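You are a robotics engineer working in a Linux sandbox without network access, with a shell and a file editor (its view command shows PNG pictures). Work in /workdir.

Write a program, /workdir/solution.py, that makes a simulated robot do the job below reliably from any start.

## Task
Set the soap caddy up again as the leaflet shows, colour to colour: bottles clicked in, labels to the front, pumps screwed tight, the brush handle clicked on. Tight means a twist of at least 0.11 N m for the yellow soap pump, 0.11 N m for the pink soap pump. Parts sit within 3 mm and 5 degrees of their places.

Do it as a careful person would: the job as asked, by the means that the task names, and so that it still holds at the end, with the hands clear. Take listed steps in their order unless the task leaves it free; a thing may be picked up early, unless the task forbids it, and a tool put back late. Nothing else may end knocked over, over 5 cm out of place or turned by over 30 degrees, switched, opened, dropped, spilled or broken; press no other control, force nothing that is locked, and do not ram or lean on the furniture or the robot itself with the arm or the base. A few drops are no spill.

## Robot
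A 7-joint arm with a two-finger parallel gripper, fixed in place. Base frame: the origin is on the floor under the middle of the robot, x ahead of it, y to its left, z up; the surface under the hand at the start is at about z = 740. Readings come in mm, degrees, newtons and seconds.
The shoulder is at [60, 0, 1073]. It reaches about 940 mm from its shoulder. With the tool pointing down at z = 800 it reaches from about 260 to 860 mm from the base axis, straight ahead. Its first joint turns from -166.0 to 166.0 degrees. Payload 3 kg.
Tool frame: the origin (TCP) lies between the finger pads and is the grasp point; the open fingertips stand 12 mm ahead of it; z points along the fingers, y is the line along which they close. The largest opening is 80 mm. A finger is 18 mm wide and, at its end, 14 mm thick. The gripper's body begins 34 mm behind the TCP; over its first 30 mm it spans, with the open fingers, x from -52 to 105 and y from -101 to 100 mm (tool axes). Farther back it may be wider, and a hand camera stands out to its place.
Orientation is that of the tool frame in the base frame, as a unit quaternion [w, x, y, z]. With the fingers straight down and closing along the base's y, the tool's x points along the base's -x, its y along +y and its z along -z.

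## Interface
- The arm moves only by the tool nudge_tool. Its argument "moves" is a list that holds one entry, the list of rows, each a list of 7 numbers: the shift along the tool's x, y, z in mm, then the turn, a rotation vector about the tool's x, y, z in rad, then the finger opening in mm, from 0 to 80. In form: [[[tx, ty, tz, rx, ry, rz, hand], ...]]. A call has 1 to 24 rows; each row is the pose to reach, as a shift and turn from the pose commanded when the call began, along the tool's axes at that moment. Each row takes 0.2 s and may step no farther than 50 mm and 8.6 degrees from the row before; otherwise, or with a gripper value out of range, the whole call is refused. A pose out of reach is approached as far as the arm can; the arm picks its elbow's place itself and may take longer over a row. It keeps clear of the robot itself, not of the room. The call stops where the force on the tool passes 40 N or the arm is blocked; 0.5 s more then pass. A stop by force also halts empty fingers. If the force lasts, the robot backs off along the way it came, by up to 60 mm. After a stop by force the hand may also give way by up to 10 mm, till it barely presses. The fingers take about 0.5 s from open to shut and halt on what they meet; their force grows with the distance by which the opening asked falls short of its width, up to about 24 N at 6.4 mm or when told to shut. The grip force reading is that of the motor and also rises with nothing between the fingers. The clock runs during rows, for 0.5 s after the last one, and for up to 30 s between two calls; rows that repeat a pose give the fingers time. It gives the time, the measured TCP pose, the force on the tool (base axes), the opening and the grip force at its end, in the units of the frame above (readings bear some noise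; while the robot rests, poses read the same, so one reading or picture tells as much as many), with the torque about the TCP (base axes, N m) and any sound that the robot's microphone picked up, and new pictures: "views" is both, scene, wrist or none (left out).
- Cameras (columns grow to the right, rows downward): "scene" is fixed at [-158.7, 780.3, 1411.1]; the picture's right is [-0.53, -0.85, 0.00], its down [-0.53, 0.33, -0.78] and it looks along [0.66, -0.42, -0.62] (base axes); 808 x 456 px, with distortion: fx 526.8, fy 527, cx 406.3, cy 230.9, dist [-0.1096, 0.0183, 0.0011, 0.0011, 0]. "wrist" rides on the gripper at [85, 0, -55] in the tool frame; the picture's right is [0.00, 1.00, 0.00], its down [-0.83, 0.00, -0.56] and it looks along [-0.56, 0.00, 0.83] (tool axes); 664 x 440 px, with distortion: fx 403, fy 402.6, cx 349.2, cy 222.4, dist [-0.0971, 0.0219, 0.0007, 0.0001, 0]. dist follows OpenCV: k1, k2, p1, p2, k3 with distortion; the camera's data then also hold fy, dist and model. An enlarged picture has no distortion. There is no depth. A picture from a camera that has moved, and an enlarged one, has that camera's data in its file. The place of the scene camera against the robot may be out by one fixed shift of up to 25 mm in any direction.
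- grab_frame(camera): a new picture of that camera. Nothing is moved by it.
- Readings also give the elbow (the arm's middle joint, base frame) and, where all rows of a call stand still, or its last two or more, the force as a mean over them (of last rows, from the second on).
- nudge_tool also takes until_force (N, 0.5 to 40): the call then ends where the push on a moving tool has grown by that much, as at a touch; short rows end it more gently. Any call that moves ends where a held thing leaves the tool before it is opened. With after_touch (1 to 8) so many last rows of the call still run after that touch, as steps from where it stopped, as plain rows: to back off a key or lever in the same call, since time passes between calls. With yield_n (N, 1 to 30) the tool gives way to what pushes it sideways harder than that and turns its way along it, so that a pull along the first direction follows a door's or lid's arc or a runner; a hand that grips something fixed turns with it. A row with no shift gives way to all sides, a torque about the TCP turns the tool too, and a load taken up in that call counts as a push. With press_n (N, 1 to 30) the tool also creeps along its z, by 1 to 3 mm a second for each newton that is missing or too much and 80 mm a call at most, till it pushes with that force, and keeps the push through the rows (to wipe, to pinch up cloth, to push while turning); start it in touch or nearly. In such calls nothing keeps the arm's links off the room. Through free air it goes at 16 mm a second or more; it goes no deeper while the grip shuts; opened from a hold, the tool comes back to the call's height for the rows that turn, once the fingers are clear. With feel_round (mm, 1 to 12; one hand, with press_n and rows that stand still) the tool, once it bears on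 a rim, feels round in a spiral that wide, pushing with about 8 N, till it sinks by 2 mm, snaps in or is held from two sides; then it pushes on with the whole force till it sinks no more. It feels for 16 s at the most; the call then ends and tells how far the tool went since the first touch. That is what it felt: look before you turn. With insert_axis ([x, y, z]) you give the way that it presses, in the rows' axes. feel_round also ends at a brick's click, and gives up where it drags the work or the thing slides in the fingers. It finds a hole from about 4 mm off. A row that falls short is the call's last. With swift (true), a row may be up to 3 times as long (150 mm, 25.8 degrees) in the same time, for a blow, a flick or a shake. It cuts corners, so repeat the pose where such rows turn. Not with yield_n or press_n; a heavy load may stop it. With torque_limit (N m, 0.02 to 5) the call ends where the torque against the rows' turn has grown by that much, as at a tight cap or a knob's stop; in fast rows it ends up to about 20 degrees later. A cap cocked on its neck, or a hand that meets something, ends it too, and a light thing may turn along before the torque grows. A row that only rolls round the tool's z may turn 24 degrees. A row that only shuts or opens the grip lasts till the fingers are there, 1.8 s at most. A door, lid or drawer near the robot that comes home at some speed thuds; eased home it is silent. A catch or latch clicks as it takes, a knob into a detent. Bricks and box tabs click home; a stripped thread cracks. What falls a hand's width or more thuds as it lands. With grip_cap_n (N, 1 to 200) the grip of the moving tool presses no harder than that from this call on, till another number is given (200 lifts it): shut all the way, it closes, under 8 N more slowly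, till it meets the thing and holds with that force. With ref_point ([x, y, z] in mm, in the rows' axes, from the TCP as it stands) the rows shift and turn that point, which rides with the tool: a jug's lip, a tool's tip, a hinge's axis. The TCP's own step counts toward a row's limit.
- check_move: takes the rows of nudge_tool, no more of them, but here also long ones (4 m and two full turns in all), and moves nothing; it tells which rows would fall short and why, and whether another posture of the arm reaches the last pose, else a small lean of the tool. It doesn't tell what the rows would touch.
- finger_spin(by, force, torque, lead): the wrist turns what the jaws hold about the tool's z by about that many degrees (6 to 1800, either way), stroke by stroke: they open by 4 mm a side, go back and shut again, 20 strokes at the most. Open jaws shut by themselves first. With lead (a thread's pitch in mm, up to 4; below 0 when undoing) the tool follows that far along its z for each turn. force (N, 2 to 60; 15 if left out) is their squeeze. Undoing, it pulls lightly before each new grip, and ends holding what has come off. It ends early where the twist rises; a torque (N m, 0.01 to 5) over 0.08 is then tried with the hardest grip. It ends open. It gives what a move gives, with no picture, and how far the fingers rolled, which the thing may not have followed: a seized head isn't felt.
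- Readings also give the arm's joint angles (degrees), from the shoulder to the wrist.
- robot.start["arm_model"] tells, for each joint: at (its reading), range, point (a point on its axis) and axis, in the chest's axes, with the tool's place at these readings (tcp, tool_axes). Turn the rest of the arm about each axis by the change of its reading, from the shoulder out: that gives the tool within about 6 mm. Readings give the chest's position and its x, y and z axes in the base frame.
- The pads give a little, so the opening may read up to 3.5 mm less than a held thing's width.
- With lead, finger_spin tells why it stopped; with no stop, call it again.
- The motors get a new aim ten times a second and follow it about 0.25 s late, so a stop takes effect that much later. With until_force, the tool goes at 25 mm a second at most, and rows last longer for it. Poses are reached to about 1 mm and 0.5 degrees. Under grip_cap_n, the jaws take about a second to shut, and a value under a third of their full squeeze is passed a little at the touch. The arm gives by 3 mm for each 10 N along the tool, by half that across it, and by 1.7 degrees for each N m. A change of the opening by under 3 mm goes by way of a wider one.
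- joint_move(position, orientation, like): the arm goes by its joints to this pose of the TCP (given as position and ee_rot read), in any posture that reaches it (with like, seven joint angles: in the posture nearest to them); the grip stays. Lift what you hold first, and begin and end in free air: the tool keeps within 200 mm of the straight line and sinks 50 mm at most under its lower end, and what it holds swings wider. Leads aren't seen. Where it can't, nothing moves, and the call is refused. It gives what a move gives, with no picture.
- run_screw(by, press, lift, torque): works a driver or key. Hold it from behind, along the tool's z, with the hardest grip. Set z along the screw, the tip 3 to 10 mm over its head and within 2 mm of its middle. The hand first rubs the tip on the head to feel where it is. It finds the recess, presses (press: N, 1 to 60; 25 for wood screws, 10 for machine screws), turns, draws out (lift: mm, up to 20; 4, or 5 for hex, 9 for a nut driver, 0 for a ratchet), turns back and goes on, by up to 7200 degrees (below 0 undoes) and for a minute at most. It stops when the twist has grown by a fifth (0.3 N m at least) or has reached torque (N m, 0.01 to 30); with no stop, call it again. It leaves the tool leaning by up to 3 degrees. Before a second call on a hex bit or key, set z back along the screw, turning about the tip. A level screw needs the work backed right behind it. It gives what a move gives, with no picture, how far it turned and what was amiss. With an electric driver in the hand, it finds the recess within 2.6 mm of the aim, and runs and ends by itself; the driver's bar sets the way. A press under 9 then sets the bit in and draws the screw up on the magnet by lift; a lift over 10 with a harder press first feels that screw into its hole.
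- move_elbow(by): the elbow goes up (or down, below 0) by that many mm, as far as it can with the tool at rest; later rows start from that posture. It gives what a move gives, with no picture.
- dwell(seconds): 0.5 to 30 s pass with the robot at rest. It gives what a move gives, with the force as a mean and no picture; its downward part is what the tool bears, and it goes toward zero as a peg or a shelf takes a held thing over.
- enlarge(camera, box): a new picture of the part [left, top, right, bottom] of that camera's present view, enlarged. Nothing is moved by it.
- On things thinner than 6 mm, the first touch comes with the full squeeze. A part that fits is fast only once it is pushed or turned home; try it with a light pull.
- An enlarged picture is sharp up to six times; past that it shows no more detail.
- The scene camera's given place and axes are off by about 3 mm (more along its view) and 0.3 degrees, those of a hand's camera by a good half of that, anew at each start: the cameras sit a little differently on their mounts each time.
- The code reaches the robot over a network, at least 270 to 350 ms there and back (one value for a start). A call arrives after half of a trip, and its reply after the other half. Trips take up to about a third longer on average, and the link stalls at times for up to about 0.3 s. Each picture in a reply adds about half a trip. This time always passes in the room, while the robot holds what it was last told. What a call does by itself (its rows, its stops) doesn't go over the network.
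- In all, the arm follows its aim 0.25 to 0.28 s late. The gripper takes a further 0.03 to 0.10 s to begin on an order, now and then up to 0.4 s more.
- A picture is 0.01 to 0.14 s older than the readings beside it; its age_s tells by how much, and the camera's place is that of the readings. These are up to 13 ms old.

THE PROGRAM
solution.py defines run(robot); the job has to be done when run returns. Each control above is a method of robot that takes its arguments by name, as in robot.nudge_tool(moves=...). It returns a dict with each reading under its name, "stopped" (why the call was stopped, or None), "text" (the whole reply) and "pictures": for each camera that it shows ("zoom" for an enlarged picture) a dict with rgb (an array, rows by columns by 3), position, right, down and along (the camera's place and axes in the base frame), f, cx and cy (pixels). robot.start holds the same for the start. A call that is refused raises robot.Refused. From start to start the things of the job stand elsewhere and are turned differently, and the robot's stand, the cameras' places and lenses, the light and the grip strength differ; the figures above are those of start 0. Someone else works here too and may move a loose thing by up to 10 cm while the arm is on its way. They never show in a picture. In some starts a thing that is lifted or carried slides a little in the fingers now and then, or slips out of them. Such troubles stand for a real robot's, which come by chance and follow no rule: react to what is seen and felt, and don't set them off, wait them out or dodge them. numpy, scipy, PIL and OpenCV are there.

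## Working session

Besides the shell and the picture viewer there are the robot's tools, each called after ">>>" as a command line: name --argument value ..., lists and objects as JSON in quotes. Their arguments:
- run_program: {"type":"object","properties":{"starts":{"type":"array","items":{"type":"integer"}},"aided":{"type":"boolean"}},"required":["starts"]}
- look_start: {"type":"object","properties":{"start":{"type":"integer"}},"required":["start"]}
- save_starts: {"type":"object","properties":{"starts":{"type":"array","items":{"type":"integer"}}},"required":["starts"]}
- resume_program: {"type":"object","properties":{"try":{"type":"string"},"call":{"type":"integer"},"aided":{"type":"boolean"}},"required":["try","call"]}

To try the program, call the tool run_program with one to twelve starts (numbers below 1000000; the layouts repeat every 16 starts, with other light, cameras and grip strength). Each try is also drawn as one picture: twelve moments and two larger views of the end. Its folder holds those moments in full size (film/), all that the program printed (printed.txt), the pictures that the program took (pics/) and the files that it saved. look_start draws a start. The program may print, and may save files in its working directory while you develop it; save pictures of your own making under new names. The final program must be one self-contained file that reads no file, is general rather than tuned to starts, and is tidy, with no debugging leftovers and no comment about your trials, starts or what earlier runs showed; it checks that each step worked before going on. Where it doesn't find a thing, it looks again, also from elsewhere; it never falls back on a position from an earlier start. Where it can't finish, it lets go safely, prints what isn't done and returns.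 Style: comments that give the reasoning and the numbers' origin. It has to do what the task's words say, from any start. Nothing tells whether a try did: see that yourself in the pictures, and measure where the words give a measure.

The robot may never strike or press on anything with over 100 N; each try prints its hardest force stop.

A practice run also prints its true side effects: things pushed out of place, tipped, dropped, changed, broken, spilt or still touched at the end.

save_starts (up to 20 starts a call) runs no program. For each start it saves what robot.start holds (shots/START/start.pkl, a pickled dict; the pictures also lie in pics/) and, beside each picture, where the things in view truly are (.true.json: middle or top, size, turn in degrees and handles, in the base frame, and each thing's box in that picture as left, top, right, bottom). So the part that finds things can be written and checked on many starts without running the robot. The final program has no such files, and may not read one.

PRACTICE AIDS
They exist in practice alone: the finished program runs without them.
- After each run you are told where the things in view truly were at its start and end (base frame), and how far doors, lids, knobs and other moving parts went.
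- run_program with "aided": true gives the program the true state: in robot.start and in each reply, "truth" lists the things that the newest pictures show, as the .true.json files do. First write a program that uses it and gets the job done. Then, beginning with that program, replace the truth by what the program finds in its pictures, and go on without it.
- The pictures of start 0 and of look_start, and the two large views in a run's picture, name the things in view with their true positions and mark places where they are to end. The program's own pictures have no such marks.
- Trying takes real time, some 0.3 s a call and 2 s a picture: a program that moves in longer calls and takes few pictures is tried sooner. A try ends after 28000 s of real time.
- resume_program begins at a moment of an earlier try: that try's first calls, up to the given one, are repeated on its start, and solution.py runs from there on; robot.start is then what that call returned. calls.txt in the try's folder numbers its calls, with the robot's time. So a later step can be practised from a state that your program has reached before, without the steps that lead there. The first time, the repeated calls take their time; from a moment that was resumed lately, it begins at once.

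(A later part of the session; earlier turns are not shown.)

```bash
cd /workdir; sed -n 1,290p dev/h_work.py
```

```text
# ---------------------------------------------------------------------------
# Handling
# ---------------------------------------------------------------------------

THREAD_TURN = 892.0                            # degrees from the thread's first catch to tight: 2.5 turns, nearly
THREAD_SINK = (COLLAR_LOOSE - COLLAR_TIGHT) / THREAD_TURN
TIGHT = 0.11                                   # N m, as the task asks
AWKWARD = 10.0                                 # a plan's cost with the hand far aslant or close to things
TWIST_NOISE = 0.021                            # N m, the scatter of one reading


class Handler(Watcher):
    """Takes things, carries them and sets them down."""

    def choose(self, thing, goals=None, holds=None, ignoring=()):
        return next(self.room(thing, *ignoring).plans(thing, goals, holds), None)

    def approach(self, thing, grasp):
        """Brings the open fingers round a thing. It may have been moved while the arm was on its way, so
        there is a look from above everything and another from just before it."""
        arm, before = self.arm, grasp.pose @ shift(z=-way_out(thing, grasp))
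        self.grasp, self.sought = grasp, thing
        arm.asked, planned = spread(grasp.width), thing.pose @ before
        self.travel(above_all(planned))
        seen = False
        for near, pose in ((False, before), (True, grasp.pose)):
            views = [self.look()] + ([] if near else [self.look('scene')])
            self.review(views)
            if near or support(thing, views[:1], self.things.others(thing))[2] > 0.6:
                seen |= self.confirm(thing, views[0], mm=3 if near else 6)
            if gap(planned, thing.pose @ before)[0] > 5:
                raise Trouble('the %s has shifted' % thing.name)
            if near and not seen or arm.creep(thing.pose @ pose):
                thing.forget()
                raise Trouble('something is in the way of the fingers or the view at the ' + thing.name)
        arm.settle(thing.pose @ grasp.pose)

    def close_on(self, thing, grasp):
        """The pads give by up to 3.5 mm."""
        self.arm.grip(0.0)
        thing.lifted = self.arm.width > 2
        if not grasp.width - 5 < self.arm.width < grasp.width + 2.5:
            raise Trouble('the fingers closed to %.0f mm on the %s' % (self.arm.width, thing.name))

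    def take(self, thing, grasp):
        arm = self.arm
        self.approach(thing, grasp)
        self.held, self.origin = thing, thing.pose
        thing.seated = thing.fast = False
        self.in_hand = inverse(arm.pose) @ thing.pose
        self.close_on(thing, grasp)
        lying = inverse(arm.pose) @ thing.pose     # the pads have pushed it into their middle
        self.in_hand = shift(y=-(lying @ grasp.pose)[1, 3]) @ lying
        arm.reach(raised(arm.pose, self.room().headroom(thing, thing.pose)), step=10)
        self.look_in_hand()

    def look_in_hand(self):
        """Measures how the thing lies in the hand now. Between flat pads it can slide, and turn about the
        line along which they close, but hardly move otherwise. If it is plainly not where it was, it is sought
        by its colours, and lower down and swung over, where its weight would take it. One picture tells
        little of distance, so such a pose has to fit much better to be believed."""
        thing, arm, view = self.held, self.arm, self.look()
        if not self.gripping():
            raise Trouble('the %s is not in the fingers' % thing.name)
        others, expected, sliding = self.things.others(thing), thing.pose, np.array([1, 0.5, 1, 0.2, 1, 0.2])

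        def fitted(pose):
            thing.pose = pose
            fit({thing: leeway(2, 2, sliding)}, [view], others, frame=arm.pose, reaches=(3, 2, 1.2, 0.7, 0.4, 0.3))
            return np.prod(support(thing, [view], others)[:2]), thing.pose

        quality, pose = fitted(expected)
        note('first', quality)
        if quality < 0.64:
            evidence, free = Evidence(thing, [view], others, None), np.floor(sliding)
            twists = evidence.random.normal(size=(1500, 6)) * leeway(8, 15, free)
            guesses = [evidence.climb(arm.pose @ twisted(twists) @ self.in_hand, free, 4, axes=arm.pose[:3, :3])[0]]
            guesses += [raised(arm.pose @ turn(Y, by) @ self.in_hand, -down)
                        for by in (0, 9, -9, 18, -18) for down in (0, 5, 10, 15)]
            kept = max(quality, 0.45) + 0.2, pose if quality > 0.4 else expected
            pose = max([kept, *map(fitted, guesses)], key=lambda pair: pair[0])[1]
        thing.pose, self.in_hand = pose, inverse(arm.pose) @ pose
        note('in hand', thing.name, quality, twist_of(inverse(arm.pose) @ thing.pose @ inverse(expected) @ arm.pose) * [1, 1, 1, 57, 57, 57])
        return view

    def gripping(self):
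        return self.arm.width > max(2, self.grasp.width - 8)

    def track(self, base, view):
        """Measures a thing that may have been nudged, and gives its move, which what stands in it shares.
        A part in the caddy is never more than a millimetre or two from its place, however often it is nudged."""
        things, others, before = self.things, self.things.others(base), base.pose
        if support(base, [view], others)[2] < 0.15:
            return np.eye(4)
        if base is not things.caddy:
            base.pose = shift(*(things.place_of(base) - before)[:2, 3] / 2) @ before
        self.refine(base, [view], STANDING, mm=3.5 if base is things.caddy else 1.0)
        moved = base.pose @ inverse(before)
        note('track', base.name, base.pose[:2, 3] - before[:2, 3], gap(before, base.pose)[1])
        for other in others:
            if other is not self.held and other.pose[2, 3] > before[2, 3] + 2 and base.covers(other.pose[:3, 3]):
                other.pose = moved @ other.pose
        return moved

    def put(self, goal, bases=(), click=False):
        """Lowers the held thing into a pose, by feel for the last part. bases are the loose things that
        receive it, the lowest first, which are measured once more from close by."""
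        thing, arm = self.held, self.arm
        hover = self.room().headroom(thing, goal)
        self.travel(raised(goal, hover) @ inverse(self.in_hand))
        for _ in range(3):
            view = self.look_in_hand()
            self.review([view])
            for base in bases:
                middle, moved = base.middle, self.track(base, view)
                goal = (moved if base is bases[0] else shift(*(base.middle - middle))) @ goal
            tool = goal @ inverse(self.in_hand)
            arm.reach(raised(tool, hover), step=10)
            arm.heard = []
            if hover > 18:
                arm.creep(raised(tool, 12))
            if self.seat(goal, click):
                thing.pose, thing.seated, thing.fast = goal, bool(bases), click
                return self.let_go()
            arm.reach(raised(arm.pose, tool[2, 3] + hover - arm.pose[2, 3]), step=8)
        raise Trouble('the %s does not go into its place' % thing.name)

    def seat(self, goal, click):
        """Presses the held thing home and tells whether it is there. A catch takes 3 to 6 N to snap."""
        thing, arm = self.held, self.arm

        def on_rim():
            high = (arm.pose @ self.in_hand - goal)[2, 3]
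            note('seat', thing.name, 'high', high, (arm.pose @ self.in_hand - goal)[:2, 3], arm.reading['force'], arm.heard)
            return high > thing.depth / 2 and not (click and arm.snapped)

        arm.press(6 if click else 4)
        if on_rim():                           # or so it seems, if it has slid down in the fingers
            self.look_in_hand()
            if on_rim():
                arm.press(8, feel_round=3)
        for force in (11, 16):
            if click and not arm.snapped and not on_rim():
                arm.press(force, rows=8)
        return arm.snapped if click else not on_rim()

    def let_go(self):
        """Opens, draws the fingers back off the thing, and looks where it has come to rest."""
        thing, arm = self.held, self.arm
        back = way_out(thing, Grasp(inverse(self.in_hand), self.grasp.width, 0))
        arm.grip(spread(self.grasp.width))
        self.held, thing.views = None, []
        arm.reach(arm.pose @ shift(z=-back), step=15)
        thing.fast = thing.fast and arm.snapped
        self.confirm(thing, self.look(), mm=3)

    def resting_places(self, thing, upright=True):
        """Where a thing may wait: on a free part of the table, or where it came from in the stand. One that
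        is to stay lying is turned so that its top points across the arm, from where the wrist can stand it up."""
        if upright and thing.height > TABLE:
            around = self.room(thing, self.things.stand)
            places = [place @ S for place in self.things.hangs(thing) for S in turns(24)]
            return [place for place in places if around.clearance(thing.shape, [place]) > 3]
        spots, shoulder = self.table.points[::8, ::8][self.table.seen[::8, ::8]], self.kinematics.shoulder
        spots = spots[self.table.holds(spots, 90) & (np.abs(np.hypot(*(spots - shoulder).T[:2]) - 580) < 130)]
        standing = np.vstack([cloud[::10, :2] for _, _, cloud in self.room(thing).clouds])
        free = np.array([np.linalg.norm(standing - spot[:2], axis=1).min() for spot in spots])
        away = np.linalg.norm(spots - thing.middle, axis=1)
        order = np.argsort(np.abs(away - 100) / 8 - np.minimum(free, 140))
        spots = [spots[k] for k in order[:4] if free[k] > 65]
        if upright:
            return [shift(*spot) @ S for spot in spots for S in turns(12)]
        lying = shift(*-thing.middle[:2], -lowest(thing.shape, thing.pose)) @ thing.pose
        return [shift(*spot) @ turn(Z, heading(spot - shoulder) + by - heading(thing.pose[:3, 2])) @ lying
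                for spot in spots for by in (-120, -90, -60, 60, 90, 120)]

    def set_aside(self, thing):
        """Puts a thing where it is easier to take. Tells whether there was a way to."""
        places = [self.resting_places(thing, upright) for upright in {True, thing.upright}]
        plans = [plan for plan in (self.choose(thing, goals) for goals in places if goals) if plan]
        if plans:
            plan = min(plans, key=lambda plan: plan.cost + AWKWARD / 2 * (plan.goal[2, 2] < 0.9))
            note('aside', thing.name, [p.cost for p in plans], plan.goal[:3, 3], plan.grasp.width)
            self.take(thing, plan.grasp)
            self.put(plan.goal)
        return bool(plans)

    def know(self, thing):
        """Makes sure of a thing's pose and of which way it faces. Where the sides that the camera can get at
        don't tell, the thing is moved to a free place."""
        if not (self.study(thing) or thing.holds and not thing.seated and self.set_aside(thing) and self.study(thing)):
            raise Trouble('it does not show which way the %s faces' % thing.name)

    def bring(self, thing, goals, bases, click=False):
        """Takes a thing to one of the goal poses. If no one grasp serves well at both ends, a loose part that is
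        in the way is moved first, or the thing itself is set down and taken anew."""
        things = self.things
        self.know(thing)
        plan = self.choose(thing, goals)
        cost = plan.cost if plan else np.inf
        if cost > AWKWARD:
            loose = [other for other in things.others(thing, *bases) if other.holds and not other.seated]
            without = ((other, self.choose(thing, goals, ignoring=[other])) for other in loose)
            in_way = (other for other, freed in without if freed and freed.cost < cost - AWKWARD / 2)
            if any(map(self.set_aside, in_way)) or not (plan and thing.upright) and self.set_aside(thing):
                plan = self.choose(thing, goals)
        if not plan:
            raise Trouble('there is no way yet to take the %s to its place' % thing.name)
        note('plan', thing.name, plan.cost, 'tilt', np.degrees(yaw_and_tilt(plan.grasp.pose)[1]), plan.grasp.pose[:3, 3])
        self.take(thing, plan.grasp)
        self.put(plan.goal, bases, click)

    def put_back(self):
        """Sets the held thing down where it came from or on a free place, and at the last where it is."""
        arm, thing = self.arm, self.held
        for goal in [self.origin] + self.resting_places(thing)[::7] + [None]:
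            if not self.held or not self.gripping():
                return
            try:
                if goal is None:
                    arm.creep(raised(arm.pose, TABLE - lowest(thing.shape, arm.pose @ self.in_hand)))
                else:
                    arm.move(raised(arm.pose, self.room().headroom(thing, arm.pose @ self.in_hand)), step=10)
                    self.put(goal)
            except Trouble as trouble:
                print('putting the %s back: %s' % (thing.name, trouble))

    def free_hand(self):
        """After trouble: lets go safely, and takes the hand up above everything."""
        arm = self.arm
        if self.held:
            self.put_back()
        if self.held:
            self.held.pose = arm.pose @ self.in_hand
            self.held.forget()
            self.held = None
        if arm.asked == 0:
            arm.grip(spread(arm.width))
        if lowest(hand(OPEN), arm.pose) < ABOVE_ALL - 5:
            arm.move(arm.pose @ shift(z=-40), step=10)
            arm.move(above_all(arm.pose), step=25)
        arm.grip(OPEN)


# ---------------------------------------------------------------------------
# The job
# ---------------------------------------------------------------------------

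Step = collections.namedtuple('Step', 'name done do')


class Job(Handler):
    def __init__(self, robot):
        super().__init__(robot)
        self.thread = THREAD_TURN              # as last measured
        self.turned = {}                       # degrees, for each pump that sits on its bottle's thread
        self.astray = set()                    # pumps that are to come off again
        self.facing = set()                    # pumps that were seen to face the front once they were tight
        self.pressed = {}                      # for each bottle, the pops heard until it was last pressed home
        self.inspected, self.failures = False, collections.Counter()

    def set_in(self, thing, base=None, click=False):
        """A part that goes on or into another loose part is centred on where that one really is."""
        goal, bases = self.things.place_of(thing), [self.things.caddy]
        if base:
            goal = shift(*((base.middle - apply(self.things.place_of(base), base.shape.middle)) * [1, 1, 0])) @ goal
            bases.append(base)
        self.bring(thing, goal @ thing.same, bases, click)

    @staticmethod
    def sits_on(pump, bottle):
        if pump.pose is None or bottle.pose is None:
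            return False
        x, y, z = apply(inverse(bottle.pose), pump.pose[:3, 3])
        return np.hypot(x, y) < 5 and abs(z - COLLAR_LOOSE) < 12

    def started(self, pump, bottle):
        return self.sits_on(pump, bottle) and pump in self.turned and pump not in self.astray

    def start_pump(self, pump, bottle):
        """The thread catches wherever the pump is set on, so the spout starts as far round from the front as
        the thread will turn it. A pump that is on already is undone first."""
        for _ in range(14):
            if not self.sits_on(pump, bottle) or self.turned.get(pump, 0) <= 0:
                break
            self.stroke(pump, bottle, -20 - self.turned[pump])
            sunk = self.read_thread(pump, bottle)
            if sunk > max(0, self.turned[pump]) + 180:
```

```bash
cd /workdir; sed -n 290,540p dev/h_work.py; cat dev/inject.py dev/note.py dev/rec.py
```

```text
            if sunk > max(0, self.turned[pump]) + 180:
                self.turned[pump] = sunk
        else:
            raise Trouble('the %s does not come off' % pump.name)
        self.turned.pop(pump, None)
        self.astray.discard(pump)
        self.facing.discard(pump)
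        self.bring(pump, [bottle.pose @ shift(z=COLLAR_LOOSE) @ turn(Z, self.thread)], [self.things.caddy, bottle])
        self.turned[pump] = 0.0

    def read_thread(self, pump, bottle):
        """Measures a pump on its bottle, and tells by its height how many degrees it has gone down the thread.
        Which way it faces is known better from the wrist's turning than from so close a view."""
        view, way = self.look(), pump.pose[:3, :3]
        for base in (self.things.caddy, bottle):
            self.track(base, view)
        self.confirm(pump, view, mm=3)
        self.refine(pump, [view], np.array([0.3, 0.3, 1, 0.1, 0.1, 0]))
        pump.pose[:3, :3] = way
        note('thread', self.turned[pump], (bottle.pose[2, 3] + COLLAR_LOOSE - pump.pose[2, 3]) / THREAD_SINK, heading(pump.pose[:3, 0]), heading(bottle.pose[:3, 0]))
        return (bottle.pose[2, 3] + COLLAR_LOOSE - pump.pose[2, 3]) / THREAD_SINK

    def plan_stroke(self, pump, wanted):
        """The grasp, clear of the spout and along the pump's axis, from which the wrist turns farthest."""
        room, options = self.room(pump), []
        steps = np.copysign(np.arange(0, min(300, abs(wanted) + 15), 15), wanted)
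        low, high = self.kinematics.limits[:, 6]
        for yaw in (90, 270, 65, 115, 245, 295):
            grasp = grasps((0, 0, 17.5), 34, [yaw], leans=[0], backs=[0])[0]
            tools = pump.pose @ grasp.pose @ np.array([turn(Z, by) for by in steps])
            (q,), (spare,) = self.kinematics.solve(tools[:1])
            if spare > 5 and room.visit(tools[0], grasp, 55, 3) < np.inf:
                free = [low + 12 < q[6] + by < high - 12 and room.clearance(hand(spread(34)), [tool]) > 5
                        for by, tool in zip(steps, tools)]
                options.append((min(abs(wanted), 15 * ((free + [False]).index(False) - 1)), grasp))
        by, grasp = max(options, key=lambda option: option[0], default=(0, None))
        if by <= 0:
            raise Trouble('there is no room to turn the ' + pump.name)
        return grasp, np.copysign(by, wanted)

    def stroke(self, pump, bottle, wanted):
        """Takes a pump by its collar and turns it along its thread by as much of so many degrees as the wrist
        allows. Tells whether it came to be tight."""
        self.know(pump)
        arm, pump.fast = self.arm, False
        self.pressed.pop(bottle, None)
        sunk = THREAD_SINK * np.clip(self.turned[pump], 0, THREAD_TURN)
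        pump.pose = shift(*bottle.pose[:3, 3]) @ shift(z=COLLAR_LOOSE - sunk) @ turn(Z, heading(pump.pose[:3, 0]))
        grasp, by = self.plan_stroke(pump, wanted)
        tool, arm.asked = pump.pose @ grasp.pose, spread(grasp.width)
        self.travel(above_all(tool))
        if arm.creep(tool):
            pump.forget()
            raise Trouble('the fingers touched the ' + pump.name)
        arm.settle(tool)
        self.close_on(pump, grasp)
        start, stopped, count = arm.pose, False, self.turned[pump]
        if by < 0:
            self.roll(-6, 1.5)
            self.roll(by + 6, 10)
        else:                                  # a stop comes a quarter of a second late: short rows near the end
            ends = np.clip(self.thread + np.array([-np.inf, -120, -12, 12, np.inf]) - count, 0, by)
            stopped = any(map(self.roll, np.diff(ends), (10, 4, 1, 4)))
        rolled = wrap(heading(start[:3, 0]) - heading(arm.pose[:3, 0]) - by / 2) + by / 2
        self.turned[pump] += rolled
        pump.pose, pump.views = pump.pose @ turn(Z, -rolled) @ shift(z=-THREAD_SINK * rolled), []
        note('stroke', by, self.turned[pump], stopped, arm.reading['force'], arm.reading['wrist_torque'], arm.heard)
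        tight = stopped and self.tighten()
        arm.grip(spread(grasp.width))
        arm.reach(above_all(arm.aim), step=25)
        return tight

    def roll(self, by, step):
        """Turns clockwise, seen from above, and sinks with the thread; tells whether the twist rose."""
        while abs(by) > 0.1:
            part = np.clip(by, -24 * step, 24 * step)
            rows = min(24, int(np.ceil(abs(part) / step)))
            twists = np.arange(1, rows + 1)[:, None] / rows * [0, 0, part * THREAD_SINK, 0, 0, np.radians(part)]
            if self.arm.nudge(twists, **({'torque_limit': TIGHT + TWIST_NOISE} if by > 0 else {})):
                return True
            by -= part
        return False

    def tighten(self):
        """Goes on in steps of 0.6 degrees, each worth up to 0.2 N m, till the twist is enough beyond doubt.
        The pads may slip at little more than is asked; then it takes the mean of many readings to tell."""
        felt = []
        for _ in range(24):
            self.arm.nudge([[0, 0, 0, 0, 0, np.radians(0.6)]] * 2)
            felt.append(self.arm.twist)
            counts = np.arange(1, len(felt) + 1)
            if (np.cumsum(felt[::-1]) / counts > TIGHT + 4 * TWIST_NOISE / np.sqrt(counts)).any():
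                note('tighten', np.array(felt))
                return True
        note('not tight', np.array(felt))
        return False

    def screw(self, pump, bottle):
        """Turns the pump down stroke by stroke till it is tight. It has to come off again if it doesn't sink
        with its turning, or jams on the way."""
        for _ in range(12):
            tight = self.stroke(pump, bottle, max(60, self.thread + 30 - self.turned[pump]))
            sunk = self.read_thread(pump, bottle)
            if sunk < (THREAD_TURN if tight else min(self.turned[pump], THREAD_TURN)) - 350:
                self.astray.add(pump)
                raise Trouble('the %s does not follow its thread' % pump.name)
            if tight:
                pump.fast = True
                return
        raise Trouble('the %s does not get tight' % pump.name)

    @staticmethod
    def spout_off(pump, bottle):
        return wrap(heading(pump.pose[:3, 0]) - heading(bottle.pose[:3, 0]))

    def check_spout(self, pump, bottle):
        """Looks from two sides, and at need from two more, where the tight pump's spout has come to stand. If it
        is astray, the pump has to be started anew."""
        views = []
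        for _ in range(2):
            for _ in range(2):
                views.append(self.look_at(pump, views))
            self.review(views)
            pump.views = views
            self.refine(bottle, views, STANDING, mm=1.5)
            for _ in range(2):                 # the colours find the spout to 2 degrees, its edges to one
                self.tell_way(pump)
                self.refine(pump, views, mm=3)
            short = self.spout_off(pump, bottle)
            note('tight', short, self.thread)
            if abs(short) < 4:
                return self.facing.add(pump)
        # The thread is only to blame if the wrist's turning says so too; else the pump turned in the fingers.
        self.thread = np.median([self.thread, self.thread - short, self.turned[pump]])
        self.astray.add(pump)
        raise Trouble('the spout is %.0f degrees off' % short)

    def click_again(self, bottle, pump):
        """Handling a pump makes its bottle's catch pop open, so the bottle is taken from the side, under the
        pump, and pressed home again. A catch that still holds stays silent. The pads also square the bottle up,
        to within a degree; its play in the socket takes up a part of what the spout is off."""
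        arm = self.arm
        holds = [g for z, cost in ((78, 0), (68, 0.5), (84, 1)) for g in grasps(
            (0, 0, z), 54, range(0, 360, 90), cost, leans=(38, -38, 46, -46, 54, -54, 62, -62), backs=(14, 20, 26))]
        plan = self.choose(bottle, holds=holds)
        if not plan:
            raise Trouble('there is no way to press the ' + bottle.name)
        note('side', plan.cost, np.degrees(yaw_and_tilt(plan.grasp.pose)[1]), plan.grasp.pose[:3, 3])
        self.approach(bottle, plan.grasp)
        share = np.clip(self.spout_off(pump, bottle) / 3, -1.5, 1.5)
        square = self.things.place_of(bottle) @ turn(Z, 1 - share) @ inverse(bottle.pose)
        arm.reach(square @ arm.aim)
        arm.heard = []
        self.close_on(bottle, plan.grasp)
        for force in (7, 12, 17):
            if not arm.snapped:
                arm.press(force, rows=8)
                note('again', force, arm.reading['force'], arm.heard)
        arm.grip(spread(plan.grasp.width))
        arm.reach(arm.pose @ shift(z=-way_out(bottle, plan.grasp)), step=10)
        if arm.snapped or not arm.heard:
            self.pressed[bottle] = arm.pops
        for thing in (bottle, pump):
            thing.pose, thing.views = square @ thing.pose, []
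        self.review([self.look()])

    def inspect(self):
        """Measures the finished caddy from three sides, with every part free to be off in any way. A part that
        seems to be off is looked at closely before that is believed."""
        things, views = self.things, []
        for _ in range(3):
            views.append(self.look_at(things.caddy, views, distance=400, above=45))
        self.review(views)
        self.refine(things.caddy, views)
        for part in filter(lambda thing: thing.holds, things.others()):
            start, part.views = shift(*(things.place_of(part) - part.pose)[:3, 3]) @ part.pose, list(views)
            for closer in (False, True, True):
                if closer:
                    part.views.append(self.look_at(part, part.views[3:]))
                part.pose = start
                fit({part: leeway(1.5, 2, TUMBLED)}, part.views, things.others(part))
                note('inspect', part.name, part.off(things.place_of(part)), self.borne_out(part, part.views))
                if things.in_place(part):
                    break
            if self.borne_out(part, part.views) < 0.45:
                part.forget()
                raise Trouble('the %s does not show in its place' % part.name)
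        self.inspected = True

    def steps(self):
        """Looking comes first, then the leaflet's order."""
        things, at, partial = self.things, self.things.in_place, functools.partial
        pairs = list(zip(things.pumps.values(), things.bottles.values()))

        def placing(thing, done, base=None, click=False):
            return Step('%s %s' % (thing.name, 'clicked in place' if click else 'in place'), done,
                        partial(self.set_in, thing, base, click))

        def found(thing):                      # the job can be done without the leaflet and the stand
            spare = thing in (things.leaflet, things.stand) and self.failures[thing.name + ' found'] > 1
            return spare or thing.pose is not None and (thing.way_known or not thing.spouted)

        steps = [Step('the table looked over', lambda: self.calibrated, self.look_round)]
        steps += [Step(thing.name + ' found', partial(found, thing), partial(self.know, thing)) for thing in things.all]
        steps += [placing(thing, lambda t=thing: at(t) and (t.seated or t is not things.rack), base)
                  for thing, base in ((things.rack, None), (things.sponge, things.rack), (things.head, None))]
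        steps += [placing(bottle, lambda p=pump, b=bottle: at(b) and (b.fast or self.sits_on(p, b)), click=True)
                  for pump, bottle in pairs]
        for pump, bottle in pairs:
            steps += [Step(pump.name + ' on its bottle', partial(self.started, pump, bottle),
                           partial(self.start_pump, pump, bottle)),
                      Step(pump.name + ' tight', lambda p=pump: p.fast, partial(self.screw, pump, bottle)),
                      Step(pump.name + ' facing the front', lambda p=pump: p in self.facing,
                           partial(self.check_spout, pump, bottle))]
        steps += [Step(bottle.name + ' still clicked in', lambda b=bottle: self.pressed.get(b) == self.arm.pops,
                       partial(self.click_again, bottle, pump)) for pump, bottle in pairs]
        steps.append(placing(things.handle, lambda: at(things.handle) and things.handle.fast, things.head, True))
        return steps + [Step('the result checked', lambda: self.inspected, self.inspect)]

    def work(self):
        """Always does the first step that isn't done, so that what comes undone is made good. It gives up
        when a step has failed seven times, and tells which steps are left."""
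        steps = self.steps()
        for _ in range(100):
            step = next((step for step in steps if not step.done()), None)
            if step is None or self.failures[step.name] == 7:
                break
            self.inspected, self.sought = False, None
            try:
                step.do()
            except (Trouble, self.robot.Refused) as trouble:
                print('%s: %s' % (step.name, trouble))
                if self.sought and self.failures[step.name]:
                    self.sought.spoilt.append(self.grasp)
                self.free_hand()
            self.failures[step.name] += not step.done()
            note('done', step.name, step.done())
        self.free_hand()
        return [step.name for step in steps if not step.done()]


def run(robot):
    missing = Job(robot).work()
    print('Not done: ' + ', '.join(missing) if missing else 'The caddy is set up.')


# ---- dev only: let things fall on purpose, to practise the recovery
_FALL=set(_WHICH); _rng=np.random.default_rng(); _travel=Watcher.travel
def _falling(self,goal,floor=ABOVE_ALL):
    if not (self.held and self.held.name in _FALL): return _travel(self,goal,floor)
    _FALL.discard(self.held.name); arm=self.arm; reach=arm.reach
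    def cut(pose,turning=0,step=35):
        if np.linalg.norm((pose-arm.aim)[:2,3])<30: return reach(pose,turning=turning,step=step)
        s=_rng.uniform(0.15,0.95); reach(between(arm.aim,pose,[s],turning)[0],turning=turning*s,step=step)
        arm.grip(min(80,arm.width+12)); arm.grip(0.0); raise Trouble('LET FALL at %.2f'%s)
    arm.reach=cut
    try: _travel(self,goal,floor)
    finally: del arm.reach
Watcher.travel=_falling


def note(*a):
    _NOTES.append(' '.join(('%.2f' % x if isinstance(x, (float, np.floating)) else str(np.round(x, 2).tolist()) if isinstance(x, (np.ndarray, tuple)) else str(x)) for x in a))
    _NOTES[-1]='[%d] '%_NOTES_AT()+_NOTES[-1]
    if _ECHO: _print(_NOTES[-1])
_NOTES=[]; _ECHO=False; _NOTES_AT=lambda:0; _print=print
def print(*a,**k):
    if _ECHO: return _print(*a,**k)
    if 'file' not in k: note('PRINT',*a)
    if not _ECHO: _print(*a,**k)


# ---- dev only: record all calls and replies
import pickle as _pk, time as _tm, traceback as _tb, copy as _cp
class _Rec:
    def __init__(s, r): s._r=r; s.states={}; s.start=r.start; s.Refused=r.Refused; s.log=[('start',{},s._pack(r.start))]
    def _pack(s, rep):
        rep=dict(rep)
        if rep.get('pictures'): rep['pictures']={k:dict(p,rgb=cv2.imencode('.png',p['rgb'])[1].tobytes()) for k,p in rep['pictures'].items()}
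        return rep
    def __getattr__(s, n):
        f=getattr(s._r,n)
        def g(**kw):
            if _JOBS: s.states[len(s.log)]=_state(_JOBS[-1])
            try: rep=f(**kw)
            except s.Refused as e:
                s.log.append((n,kw,{'refused':str(e)})); print('REFUSED',n,e); raise
            s.log.append((n,kw,s._pack(rep))); return rep
        return g
_JOBS=[]; _init=Job.__init__
def _job_init(self,robot): _init(self,robot); _JOBS.append(self)
Job.__init__=_job_init
def _state(J): return dict(things={t.name:(t.pose,t.way_known,t.fast) for t in J.things.all},cams={k:c.correction for k,c in J.cameras.items()},held=J.held and J.held.name,in_hand=J.in_hand,grasp=J.grasp and tuple(J.grasp),sought=J.sought and J.sought.name)
_run=run
def run(robot):
    global _NOTES_AT
    r=_Rec(robot); _NOTES_AT=lambda:len(r.log)-1; t=_tm.process_time()
    try: _run(r)
    except BaseException: _tb.print_exc(file=__import__('sys').stdout)
    finally:
        open('notes.txt','w').write('\n'.join(_NOTES)+'\n'); _pk.dump(r.log,open('log.pkl','wb')); _pk.dump(r.states,open('states.pkl','wb')); print('calls',len(r.log)-1,'cpu %.0f'%(_tm.process_time()-t))
```

```bash
cd /workdir; cat dev/d_vision.py
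```

```text
# ---------------------------------------------------------------------------
# Seeing: colours say roughly where a thing is, its edges say exactly
# ---------------------------------------------------------------------------

# Hues as (log red/green, log blue/green), counted from the blue table's, which takes out a camera's cast.
TABLE_HUE = np.array([-0.19, 0.19])
HUES = [(BLUE, 0, 0), (BLUE, -0.05, 0.06), (GREY, 0.13, -0.13), (GREY, 0.2, -0.2), (BRISTLE, 0.22, -0.4),
        (WOOD, 0.37, -0.44), (WOOD, 0.44, -0.62), (YELLOW, 0.29, -0.68), (YELLOW, 0.37, -1.0),
        (PINK, 0.44, -0.08), (PINK, 0.66, 0), (PURPLE, 0.42, 0.42), (DARK, 0.24, 0.19)]

# What a pixel's colour (column) says for a surface of some colour (row) being there. Kindred colours,
# and the colours that steel mirrors, count neither way.
AGREEMENT = np.full((UNKNOWN + 1, UNKNOWN + 1), -0.6, np.float32)
AGREEMENT[:, BLUE], AGREEMENT[:, UNKNOWN] = -1, 0
for _a, _b in ((WOOD, BRISTLE), (WOOD, YELLOW), (BRISTLE, YELLOW), (BRISTLE, GREY), (PURPLE, DARK)):
    AGREEMENT[_a, _b] = AGREEMENT[_b, _a] = 0
AGREEMENT[range(BLUE), range(BLUE)] = 1

_k = np.arange(110) + 0.5                      # directions spread evenly over the sphere (golden angle)
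DIRECTIONS = np.c_[np.sqrt(1 - (1 - _k / 55) ** 2)[:, None] * np.c_[np.cos(2.39996 * _k), np.sin(2.39996 * _k)],
                   1 - _k / 55]
CUBE_TURNS = twisted(np.c_[np.zeros((24, 3)), Rotation.create_group('O').as_rotvec()])

# How far a pose may be off, as shifts (mm) and turns (rad) along and about three axes.
STANDING = np.array([1, 1, 0, 0, 0, 1])
TUMBLED = np.ones(6)


class Camera:
    """Keeps the correction of a camera's given place, and how far off that is said to be."""

    def __init__(self, mm, degrees):
        self.correction, self.doubt = np.eye(4), np.repeat([mm, np.radians(degrees)], 3)


class View:
    """A picture without distortion, its pixels sorted by colour, and the robot's parts that are in it."""

    def __init__(self, picture, camera, robot_parts):
        self.camera, self.robot_parts = camera, robot_parts
        self.given = shift(*picture['position'])
        self.given[:3, :3] = Rotation.from_matrix(np.c_[picture['right'], picture['down'], picture['along']]).as_matrix()
        self.f = picture['f']
        self.K = np.array([[self.f, 0, picture['cx']], [0, picture.get('fy', self.f), picture['cy']], [0, 0, 1]])
        rgb = cv2.undistort(picture['rgb'].astype(np.float32), self.K, np.array(picture.get('dist', [0.0] * 5)))
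        rgb = cv2.GaussianBlur(rgb, (0, 0), 0.7)
        self.size = np.array(rgb.shape[1::-1])
        self.light = np.log(rgb + 20)          # so that an edge counts alike in light and shade
        hue = np.log((rgb[..., ::2] + 4) / (rgb[..., 1:2] + 4))
        table = np.linalg.norm(hue - TABLE_HUE, axis=2) < 0.11
        hue -= np.median(hue[table], axis=0) if table.mean() > 0.03 else TABLE_HUE
        nearest = np.argmin([(hue[..., 0] - r) ** 2 + (hue[..., 1] - b) ** 2 for _, r, b in HUES], axis=0)
        self.colours = np.array([colour for colour, _, _ in HUES], np.uint8)[nearest]
        for solid, pose in robot_parts:
            self.colours[self.cover(solid, pose, 2)] = UNKNOWN

    @property
    def pose(self):
        return self.given @ self.camera.correction

    def project(self, points):
        """Pixel places; points behind the camera land far outside the picture."""
        p = apply(inverse(self.pose), points) @ self.K.T
        return p[..., :2] / np.maximum(p[..., 2:], 1e-3)

    def rays(self, pixels):
        return (pixels - self.K[:2, 2]) / np.diag(self.K)[:2] @ self.pose[:3, :2].T + self.pose[:3, 2]

    def at_height(self, pixels, z):
        rays, eye = self.rays(pixels), self.pose[:3, 3]
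        return eye + rays * ((z - eye[2]) / np.minimum(rays[..., 2], -0.02))[..., None]

    def cover(self, solid, pose, grow):
        """The pixels that a solid covers, and so many more all round."""
        mask = np.zeros(self.size[::-1], np.uint8)
        for hull in solid.hulls:
            corners = apply(pose, hull.points[hull.vertices])
            corners = corners[apply(inverse(self.pose), corners)[:, 2] > 10]
            if len(corners) > 2:
                cv2.fillConvexPoly(mask, cv2.convexHull(self.project(corners).round().astype(np.int32)), 1)
        return cv2.dilate(mask, np.ones((2 * grow + 1,) * 2, np.uint8)) > 0

    def shows(self, points, others):
        """Which points are in the picture and not behind the robot or one of the other things."""
        pixels = self.project(points)
        shown = ((pixels > 3) & (pixels < self.size - 4)).all(1)
        for solid, pose in self.robot_parts + [(other.shape, other.pose) for other in others]:
            back = inverse(pose)
            shown[shown] = ~solid.hides(apply(back, points[shown]), apply(back, self.pose[:3, 3]), grow=0.4)
        return shown

    def read(self, image, points):
        u, v = self.project(points).round().clip(0, self.size - 1).astype(int).T
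        return image[v, u]

    def colours_at(self, points, others):
        return np.where(self.shows(points, others), self.read(self.colours, points), UNKNOWN)

    def broad_grey(self, points, mm):
        """Which points lie on a patch of grey that is over so many mm wide, at their distance."""
        size = int(mm * self.f / np.linalg.norm(points[0] - self.pose[:3, 3])) + 2
        disc = cv2.getStructuringElement(cv2.MORPH_ELLIPSE, (size, size))
        return self.read(cv2.morphologyEx((self.colours == GREY).astype(np.uint8), cv2.MORPH_OPEN, disc), points) > 0

    def unexplained(self, others, table):
        """The colours, with UNKNOWN wherever the other things account for them or the room begins."""
        colours = self.colours.copy()
        for other in others:
            alike = np.isin(colours, other.shape.colours) | (other.printed & (colours != BLUE))
            colours[alike & self.cover(other.shape, other.pose, 2)] = UNKNOWN
        if table is not None:
            grid = np.dstack(np.meshgrid(*(np.arange(2, n, 4) for n in self.size)))
            outside = (~table.holds(self.at_height(grid, TABLE))).astype(np.uint8)
            colours[cv2.resize(outside, tuple(self.size), interpolation=cv2.INTER_NEAREST) > 0] = UNKNOWN
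        colours[[0, -1]] = colours[:, [0, -1]] = UNKNOWN
        return colours


class TableTop:
    """The part of the table that some views show, on a grid of 5 mm."""
    CELL, HALF = 5, 300

    def __init__(self, views):
        x = (np.arange(2 * self.HALF) - self.HALF) * self.CELL
        self.points = np.dstack([*np.meshgrid(x, x, indexing='ij'), np.full((len(x),) * 2, TABLE)])
        blue = np.zeros(self.points.shape[:2], np.uint8)
        for view in views:
            u, v = view.project(self.points).clip(-9, 9999).astype(np.float32).transpose(2, 0, 1)
            blue |= cv2.remap((view.colours == BLUE).astype(np.uint8), u, v, cv2.INTER_NEAREST)
        blue = cv2.morphologyEx(blue, cv2.MORPH_OPEN, np.ones((5, 5), np.uint8))
        outlines = cv2.findContours(blue, cv2.RETR_EXTERNAL, cv2.CHAIN_APPROX_SIMPLE)[0]
        if not outlines:
            raise Trouble('the table is not in view')
        self.seen = blue > 0
        self.inside = cv2.fillConvexPoly(np.zeros_like(blue), cv2.convexHull(max(outlines, key=cv2.contourArea)), 1)
        self.to_edge = cv2.distanceTransform(self.inside, cv2.DIST_L2, 3) * self.CELL

    def holds(self, points, margin=0):
        i = (points[..., :2] / self.CELL + self.HALF + 0.5).clip(0, 2 * self.HALF - 1).astype(int)
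        return self.to_edge[i[..., 0], i[..., 1]] > margin


class Marks:
    """Points on a shape, and a halo of points 5 mm round it, each weighted by how much it shows from each
    direction. A pose scores near 1 where the points have the shape's colours and the halo has not."""

    def __init__(self, shape, count=260):
        pick = np.linspace(0, len(shape.skin) - 1, count).astype(int)
        skin, normals, colours = shape.skin[pick], shape.skin_normal[pick], shape.skin_colour[pick]
        halo, weights = skin + (5 + shape.radius / 25) * normals, []
        for d in DIRECTIONS:
            eye = shape.middle + 20 * shape.radius * d
            facing = np.maximum(normals @ d, 0) * ~shape.hides(skin + 0.5 * normals, eye)
            beside = ~shape.hides(halo + 3 * shape.radius * unit(halo - eye), eye, grow=2)
            weights.append(np.r_[facing, beside * 0.6 * facing.sum() / max(1, beside.sum())])
        self.weights = (np.array(weights) / np.array(weights)[:, :count].sum(1).mean()).astype(np.float32)
        self.points = np.c_[np.vstack([skin, halo]), np.ones(2 * count)].T.astype(np.float32)
        self.says = np.vstack([AGREEMENT[colours], -np.maximum(AGREEMENT[colours], 0)]).ravel()
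        self.rows = np.arange(2 * count) * AGREEMENT.shape[1]

    def score(self, poses, view, colours):
        seen = inverse(view.pose) @ poses
        p = (view.K @ seen[:, :3]).astype(np.float32) @ self.points
        depth = np.maximum(p[:, 2], 1e-3)
        u, v = ((p[:, i] / depth + 0.5).clip(0, view.size[i] - 1).astype(np.int32) for i in (0, 1))
        to_eye = -np.einsum('nji,nj->ni', seen[:, :3, :3], seen[:, :3, 3])
        weights = self.weights[(to_eye @ DIRECTIONS.T).argmax(1)]
        return (weights * self.says[self.rows + colours[v, u]]).sum(1)


class Evidence:
    """What some views say of one thing, given where the others are."""

    def __init__(self, thing, views, others, table):
        self.thing, self.views, self.table = thing, views, table
        self.colours = [view.unexplained(others, table) for view in views]
        self.random = np.random.default_rng(len(others))

    def score(self, poses):
        return sum(self.thing.marks.score(np.asarray(poses), *pair) for pair in zip(self.views, self.colours))

    def guesses(self, count, height=None):
        """Poses that each put a point of the thing's main colour on a pixel of that colour: upright with
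        the origin at a given height, or else turned any way, on the table or on something low."""
        shape, random, found = self.thing.shape, self.random, [np.zeros((0, 4, 4))]
        main = shape.skin[shape.skin_colour == self.thing.colour]
        for view, colours in zip(self.views, self.colours):
            pixels = np.argwhere(colours == self.thing.colour)[:, ::-1]
            if len(pixels) < 8:
                continue
            n = count // len(self.views)
            poses = twisted(np.c_[np.zeros((n, 5)), random.uniform(0, 2 * np.pi, n)])
            if height is None:
                poses[::2] = poses[::2] @ CUBE_TURNS[random.integers(24, size=len(poses[::2]))]
                poses[1::2, :3, :3] = Rotation.random(n // 2, random_state=random).as_matrix()
                poses[:, 2, 3] = TABLE - self.lowest(poses) + random.choice([0, 0, 15, 40], n)
            else:
                poses[:, 2, 3] = height
            points = np.einsum('nij,nj->ni', poses[:, :3, :3], random.choice(main, n)) + poses[:, :3, 3]
            poses[:, :3, 3] += view.at_height(random.choice(pixels, n), points[:, 2]) - points
            found.append(poses)
        poses = np.vstack(found)
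        if self.thing.printed:                 # it stands to be read: with its front to the robot
            poses = poses[(poses[:, :2, 1] * poses[:, :2, 3]).sum(1) > 0]
        return poses if self.table is None else poses[self.table.holds(poses[:, :3, 3])]

    def lowest(self, poses):
        return (poses[:, 2, :3] @ self.thing.shape.corners[::3].T).min(1) + poses[:, 2, 3]

    def climb(self, poses, freedom, mm=12.0, keep=40, axes=np.eye(3)):
        """Improves the best poses by ever smaller random steps along and about the free axes."""
        shape, scores = self.thing.shape, self.score(poses)
        best = np.argsort(-scores)[:keep]
        poses, scores = poses[best], scores[best]
        for step in np.geomspace(mm, 0.6, 14):
            twists = self.random.normal(size=(len(poses), 14, 6)) * freedom * self.random.integers(2, size=(14, 6))
            twists *= np.repeat([step, step / self.thing.lever], 3)
            steps = twisted((twists.reshape(-1, 3) @ axes.T).reshape(twists.shape))
            middles = (poses[:, :3, :3] @ shape.middle + poses[:, :3, 3])[:, None, :, None]
            steps[..., :3, 3:] += middles - steps[..., :3, :3] @ middles
            tried = (steps @ poses[:, None]).reshape(-1, 4, 4)
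            if freedom[2]:
                tried[:, 2, 3] += np.maximum(0, TABLE - self.lowest(tried))
            tried = np.concatenate([poses[:, None], tried.reshape(len(poses), -1, 4, 4)], axis=1)
            got = self.score(tried.reshape(-1, 4, 4)).reshape(len(poses), -1)
            poses, scores = tried[np.arange(len(poses)), got.argmax(1)], got.max(1)
            best = np.argsort(-scores)[:max(6, int(0.85 * len(poses)))]
            poses, scores = poses[best], scores[best]
        return poses[0], scores[0]


class Edges:
    """The edges that a thing should show in a view, and how far off the picture's nearest edges are."""
    STEPS = np.linspace(-2, 2, 25)

    def __init__(self, thing, view, others, reach):
        shape, eye = thing.shape, view.pose[:3, 3]
        seen, rim = shape.outline(apply(inverse(thing.pose), eye))
        points = apply(thing.pose, shape.edge[seen])
        across = np.cross(unit(points - eye), shape.edge_along[seen] @ thing.pose[:3, :3].T)
        length = shape.edge_length[seen] * np.linalg.norm(across, axis=1)
        keep = length > 0.3
        keep[keep] = view.shows((points + 1.5 * unit(eye - points))[keep], others)
        self.points, self.across, self.length, self.rim = points[keep], unit(across[keep]), length[keep], rim[keep]
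        self.pixel = np.linalg.norm(self.points - eye, axis=1) / view.f
        self.reach = np.maximum(reach, 0.8 * self.pixel)
        self.off = self.strength = np.zeros(len(self.points))
        if not keep.any():
            return
        offsets = self.reach[:, None] * self.STEPS
        pixels = view.project(self.points[:, None] + offsets[..., None] * self.across[:, None]).astype(np.float32)
        profile = cv2.remap(view.light, pixels, None, cv2.INTER_CUBIC, borderMode=cv2.BORDER_REPLICATE)
        spacing = offsets[:, 1] - offsets[:, 0]
        change = np.gradient(profile, axis=1) * (self.pixel / spacing)[:, None, None]
        # Gleams and shadows only change the brightness, so a change of hue is the better sign of an outline.
        slope = np.linalg.norm(change - 0.8 * change.mean(2, keepdims=True), axis=2)
        before, here, after = slope[:, :-2], slope[:, 1:-1], slope[:, 2:]
        merit = ((here >= before) & (here > after)) * np.sqrt(here) * np.exp(-self.STEPS[1:-1] ** 2 / 2)
        at = np.arange(len(merit)), merit.argmax(1)
        vertex = (after - before)[at] / np.maximum(2 * (2 * here - before - after)[at], 1e-9)
        self.off = offsets[:, 1:-1][at] + vertex.clip(-0.5, 0.5) * spacing
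        # Grain and the table's mottling make steps of up to 3 % a pixel.
        self.strength = (merit[at] > 0) * ((np.linalg.norm(change[:, 1:-1][at], axis=1) - 0.03) / 0.12).clip(0, 1)

    def motion(self, frame):
        """How the edges move across themselves for a shift and turn in some frame."""
        return np.c_[self.across @ frame[:3, :3], np.cross(self.points - frame[:3, 3], self.across) @ frame[:3, :3]]


def fit(doubts, views, others, cameras=(), reaches=(2.5, 1.8, 1.2, 0.8, 0.5, 0.4), frame=None):
    """Moves things, and corrects cameras, till the edges match. doubts gives each thing's leeway as shifts
    and turns, along the base's axes at its middle or else in the frame given."""
    things = list(doubts)
    leeway = np.maximum(np.concatenate([doubts[t] for t in things] + [c.doubt for c in cameras]), 1e-6)
    moved = np.concatenate([np.zeros(6 * len(things))] + [twist_of(c.correction) for c in cameras])
    for reach in reaches:
        frames = [shift(*t.middle) if frame is None else frame for t in things]
        rows, found = [], []
        for (i, thing), view in itertools.product(enumerate(things), views):
            edges = Edges(thing, view, [t for t in [*things, *others] if t is not thing], reach)
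            row = np.zeros((len(edges.off), len(leeway)))
            row[:, 6 * i:6 * i + 6] = edges.motion(frames[i])
            if view.camera in cameras:
                k = 6 * (len(things) + cameras.index(view.camera))
                row[:, k:k + 6] = -edges.motion(view.pose)
            # An edge is good to 0.4 pixels and a model to 0.2 mm; errors repeat along 10 mm of an edge.
            weight = edges.strength * edges.length / 10 / ((0.4 * edges.pixel) ** 2 + 0.2 ** 2)
            rows.append(row * leeway)
            found.append(np.c_[edges.off, weight, edges.reach])
        J, (off, weight, scale) = np.vstack(rows), np.vstack(found).T
        x = np.zeros(len(leeway))
        for tolerance in (2, 1, 0.7, 0.5, 0.5):
            W = weight / (1 + ((off - J @ x) / (tolerance * scale)) ** 2) ** 2
            x = np.linalg.solve(J.T @ (J * W[:, None]) + np.eye(len(x)), J.T @ (W * off) - moved / leeway)
        moved += x * leeway
        steps = twisted((x * leeway).reshape(-1, 6))
        for thing, F, step in zip(things, frames, steps):
            thing.pose = F @ step @ inverse(F) @ thing.pose
        for camera, step in zip(cameras, steps[len(things):]):
            camera.correction = camera.correction @ step


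def support(thing, views, others):
    """How well views bear out a thing's pose: the share of its skin that has the right colour, the share of
    its outline that has an edge, and how much of it they show (1 for one full view)."""
    shape, shown, agreed, lengths = thing.shape, 0.0, np.zeros(4), np.zeros(2)
    pick = slice(None, None, max(1, len(shape.skin) // 400))
    skin, normals, colours = shape.skin[pick], shape.skin_normal[pick], shape.skin_colour[pick]
    for view in views:
        eye, off_skin = apply(inverse(thing.pose), view.pose[:3, 3]), skin + 0.8 * normals
        area = np.maximum((normals * unit(eye - skin)).sum(1), 0) * ~shape.hides(off_skin, eye)
        found = view.colours_at(apply(thing.pose, off_skin), others)
        seen = (area > 0) & (found != UNKNOWN)
        says, main = AGREEMENT[colours[seen], found[seen]], colours[seen] == thing.colour
        shown += area[seen].sum() / max(area.sum(), 1e-6)
        agreed += area[seen] @ np.c_[says >= 0, np.ones(len(says)), main & (says > 0), main]
        edges = Edges(thing, view, others, 0.8)
        matched = (edges.strength > 0.1) & (np.abs(edges.off) < np.maximum(0.8, edges.pixel))
        lengths += (edges.length * edges.rim) @ np.c_[matched, np.ones(len(matched))]
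    # Kindred colours pass, as long as half of the main colour shows as itself.
    colour = agreed[0] / max(agreed[1], 1e-6) * min(1.0, 2 * (agreed[2] + 0.5) / (agreed[3] + 1))
    return colour, lengths[0] / max(lengths[1], 1e-6), shown


def vacated(thing, view, others):
    """Whether the bare table shows where a thing should be."""
    found = view.colours_at(apply(thing.pose, thing.shape.skin[::5]), others)
    return (found == BLUE).sum() > max(0.6 * (found != UNKNOWN).sum(), 0.3 * len(found))


def which_way(thing, views, others):
    """Of the poses that give the same outline, the one that has the telling part (label, spout, dark side or
    colour marks) in the right place, and its lead over the next. A full view of that part counts 1, and one
    of a place where it is not -1; so a label is also found on the one side that no view shows."""
    shape, poses = thing.shape, thing.pose @ thing.lookalikes
    if len(poses) == 1:
        return thing.pose, np.inf
    telling = (shape.skin_colour != thing.colour) & (np.hypot(*shape.skin.T[:2]) > 13)
    normals, colours = shape.skin_normal[telling], shape.skin_colour[telling]
    points, scores = shape.skin[telling] + 0.5 * normals, np.zeros(len(poses))
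    for view in views:
        places = np.vstack([apply(pose, points) for pose in poses])
        found = view.colours_at(places, others)
        if thing.spouted:                      # before something grey, a steel spout neither shows nor fails to
            found[view.broad_grey(places, 10)] = UNKNOWN
        found = found.reshape(len(poses), -1)
        for k, pose in enumerate(poses):
            eye = apply(inverse(pose), view.pose[:3, 3])
            area = np.maximum((normals * unit(eye - points)).sum(1), 0) * ~shape.hides(points, eye)
            scores[k] += area @ np.select([found[k] == colours, found[k] == UNKNOWN], [1, 0], -1)
    scores /= np.maximum(normals @ DIRECTIONS.T, 0).sum(0).max()
    best = poses[scores.argmax()]
    return best, scores.max() - max(s for s, pose in zip(scores, poses) if gap(best, pose)[1] > 50)
```

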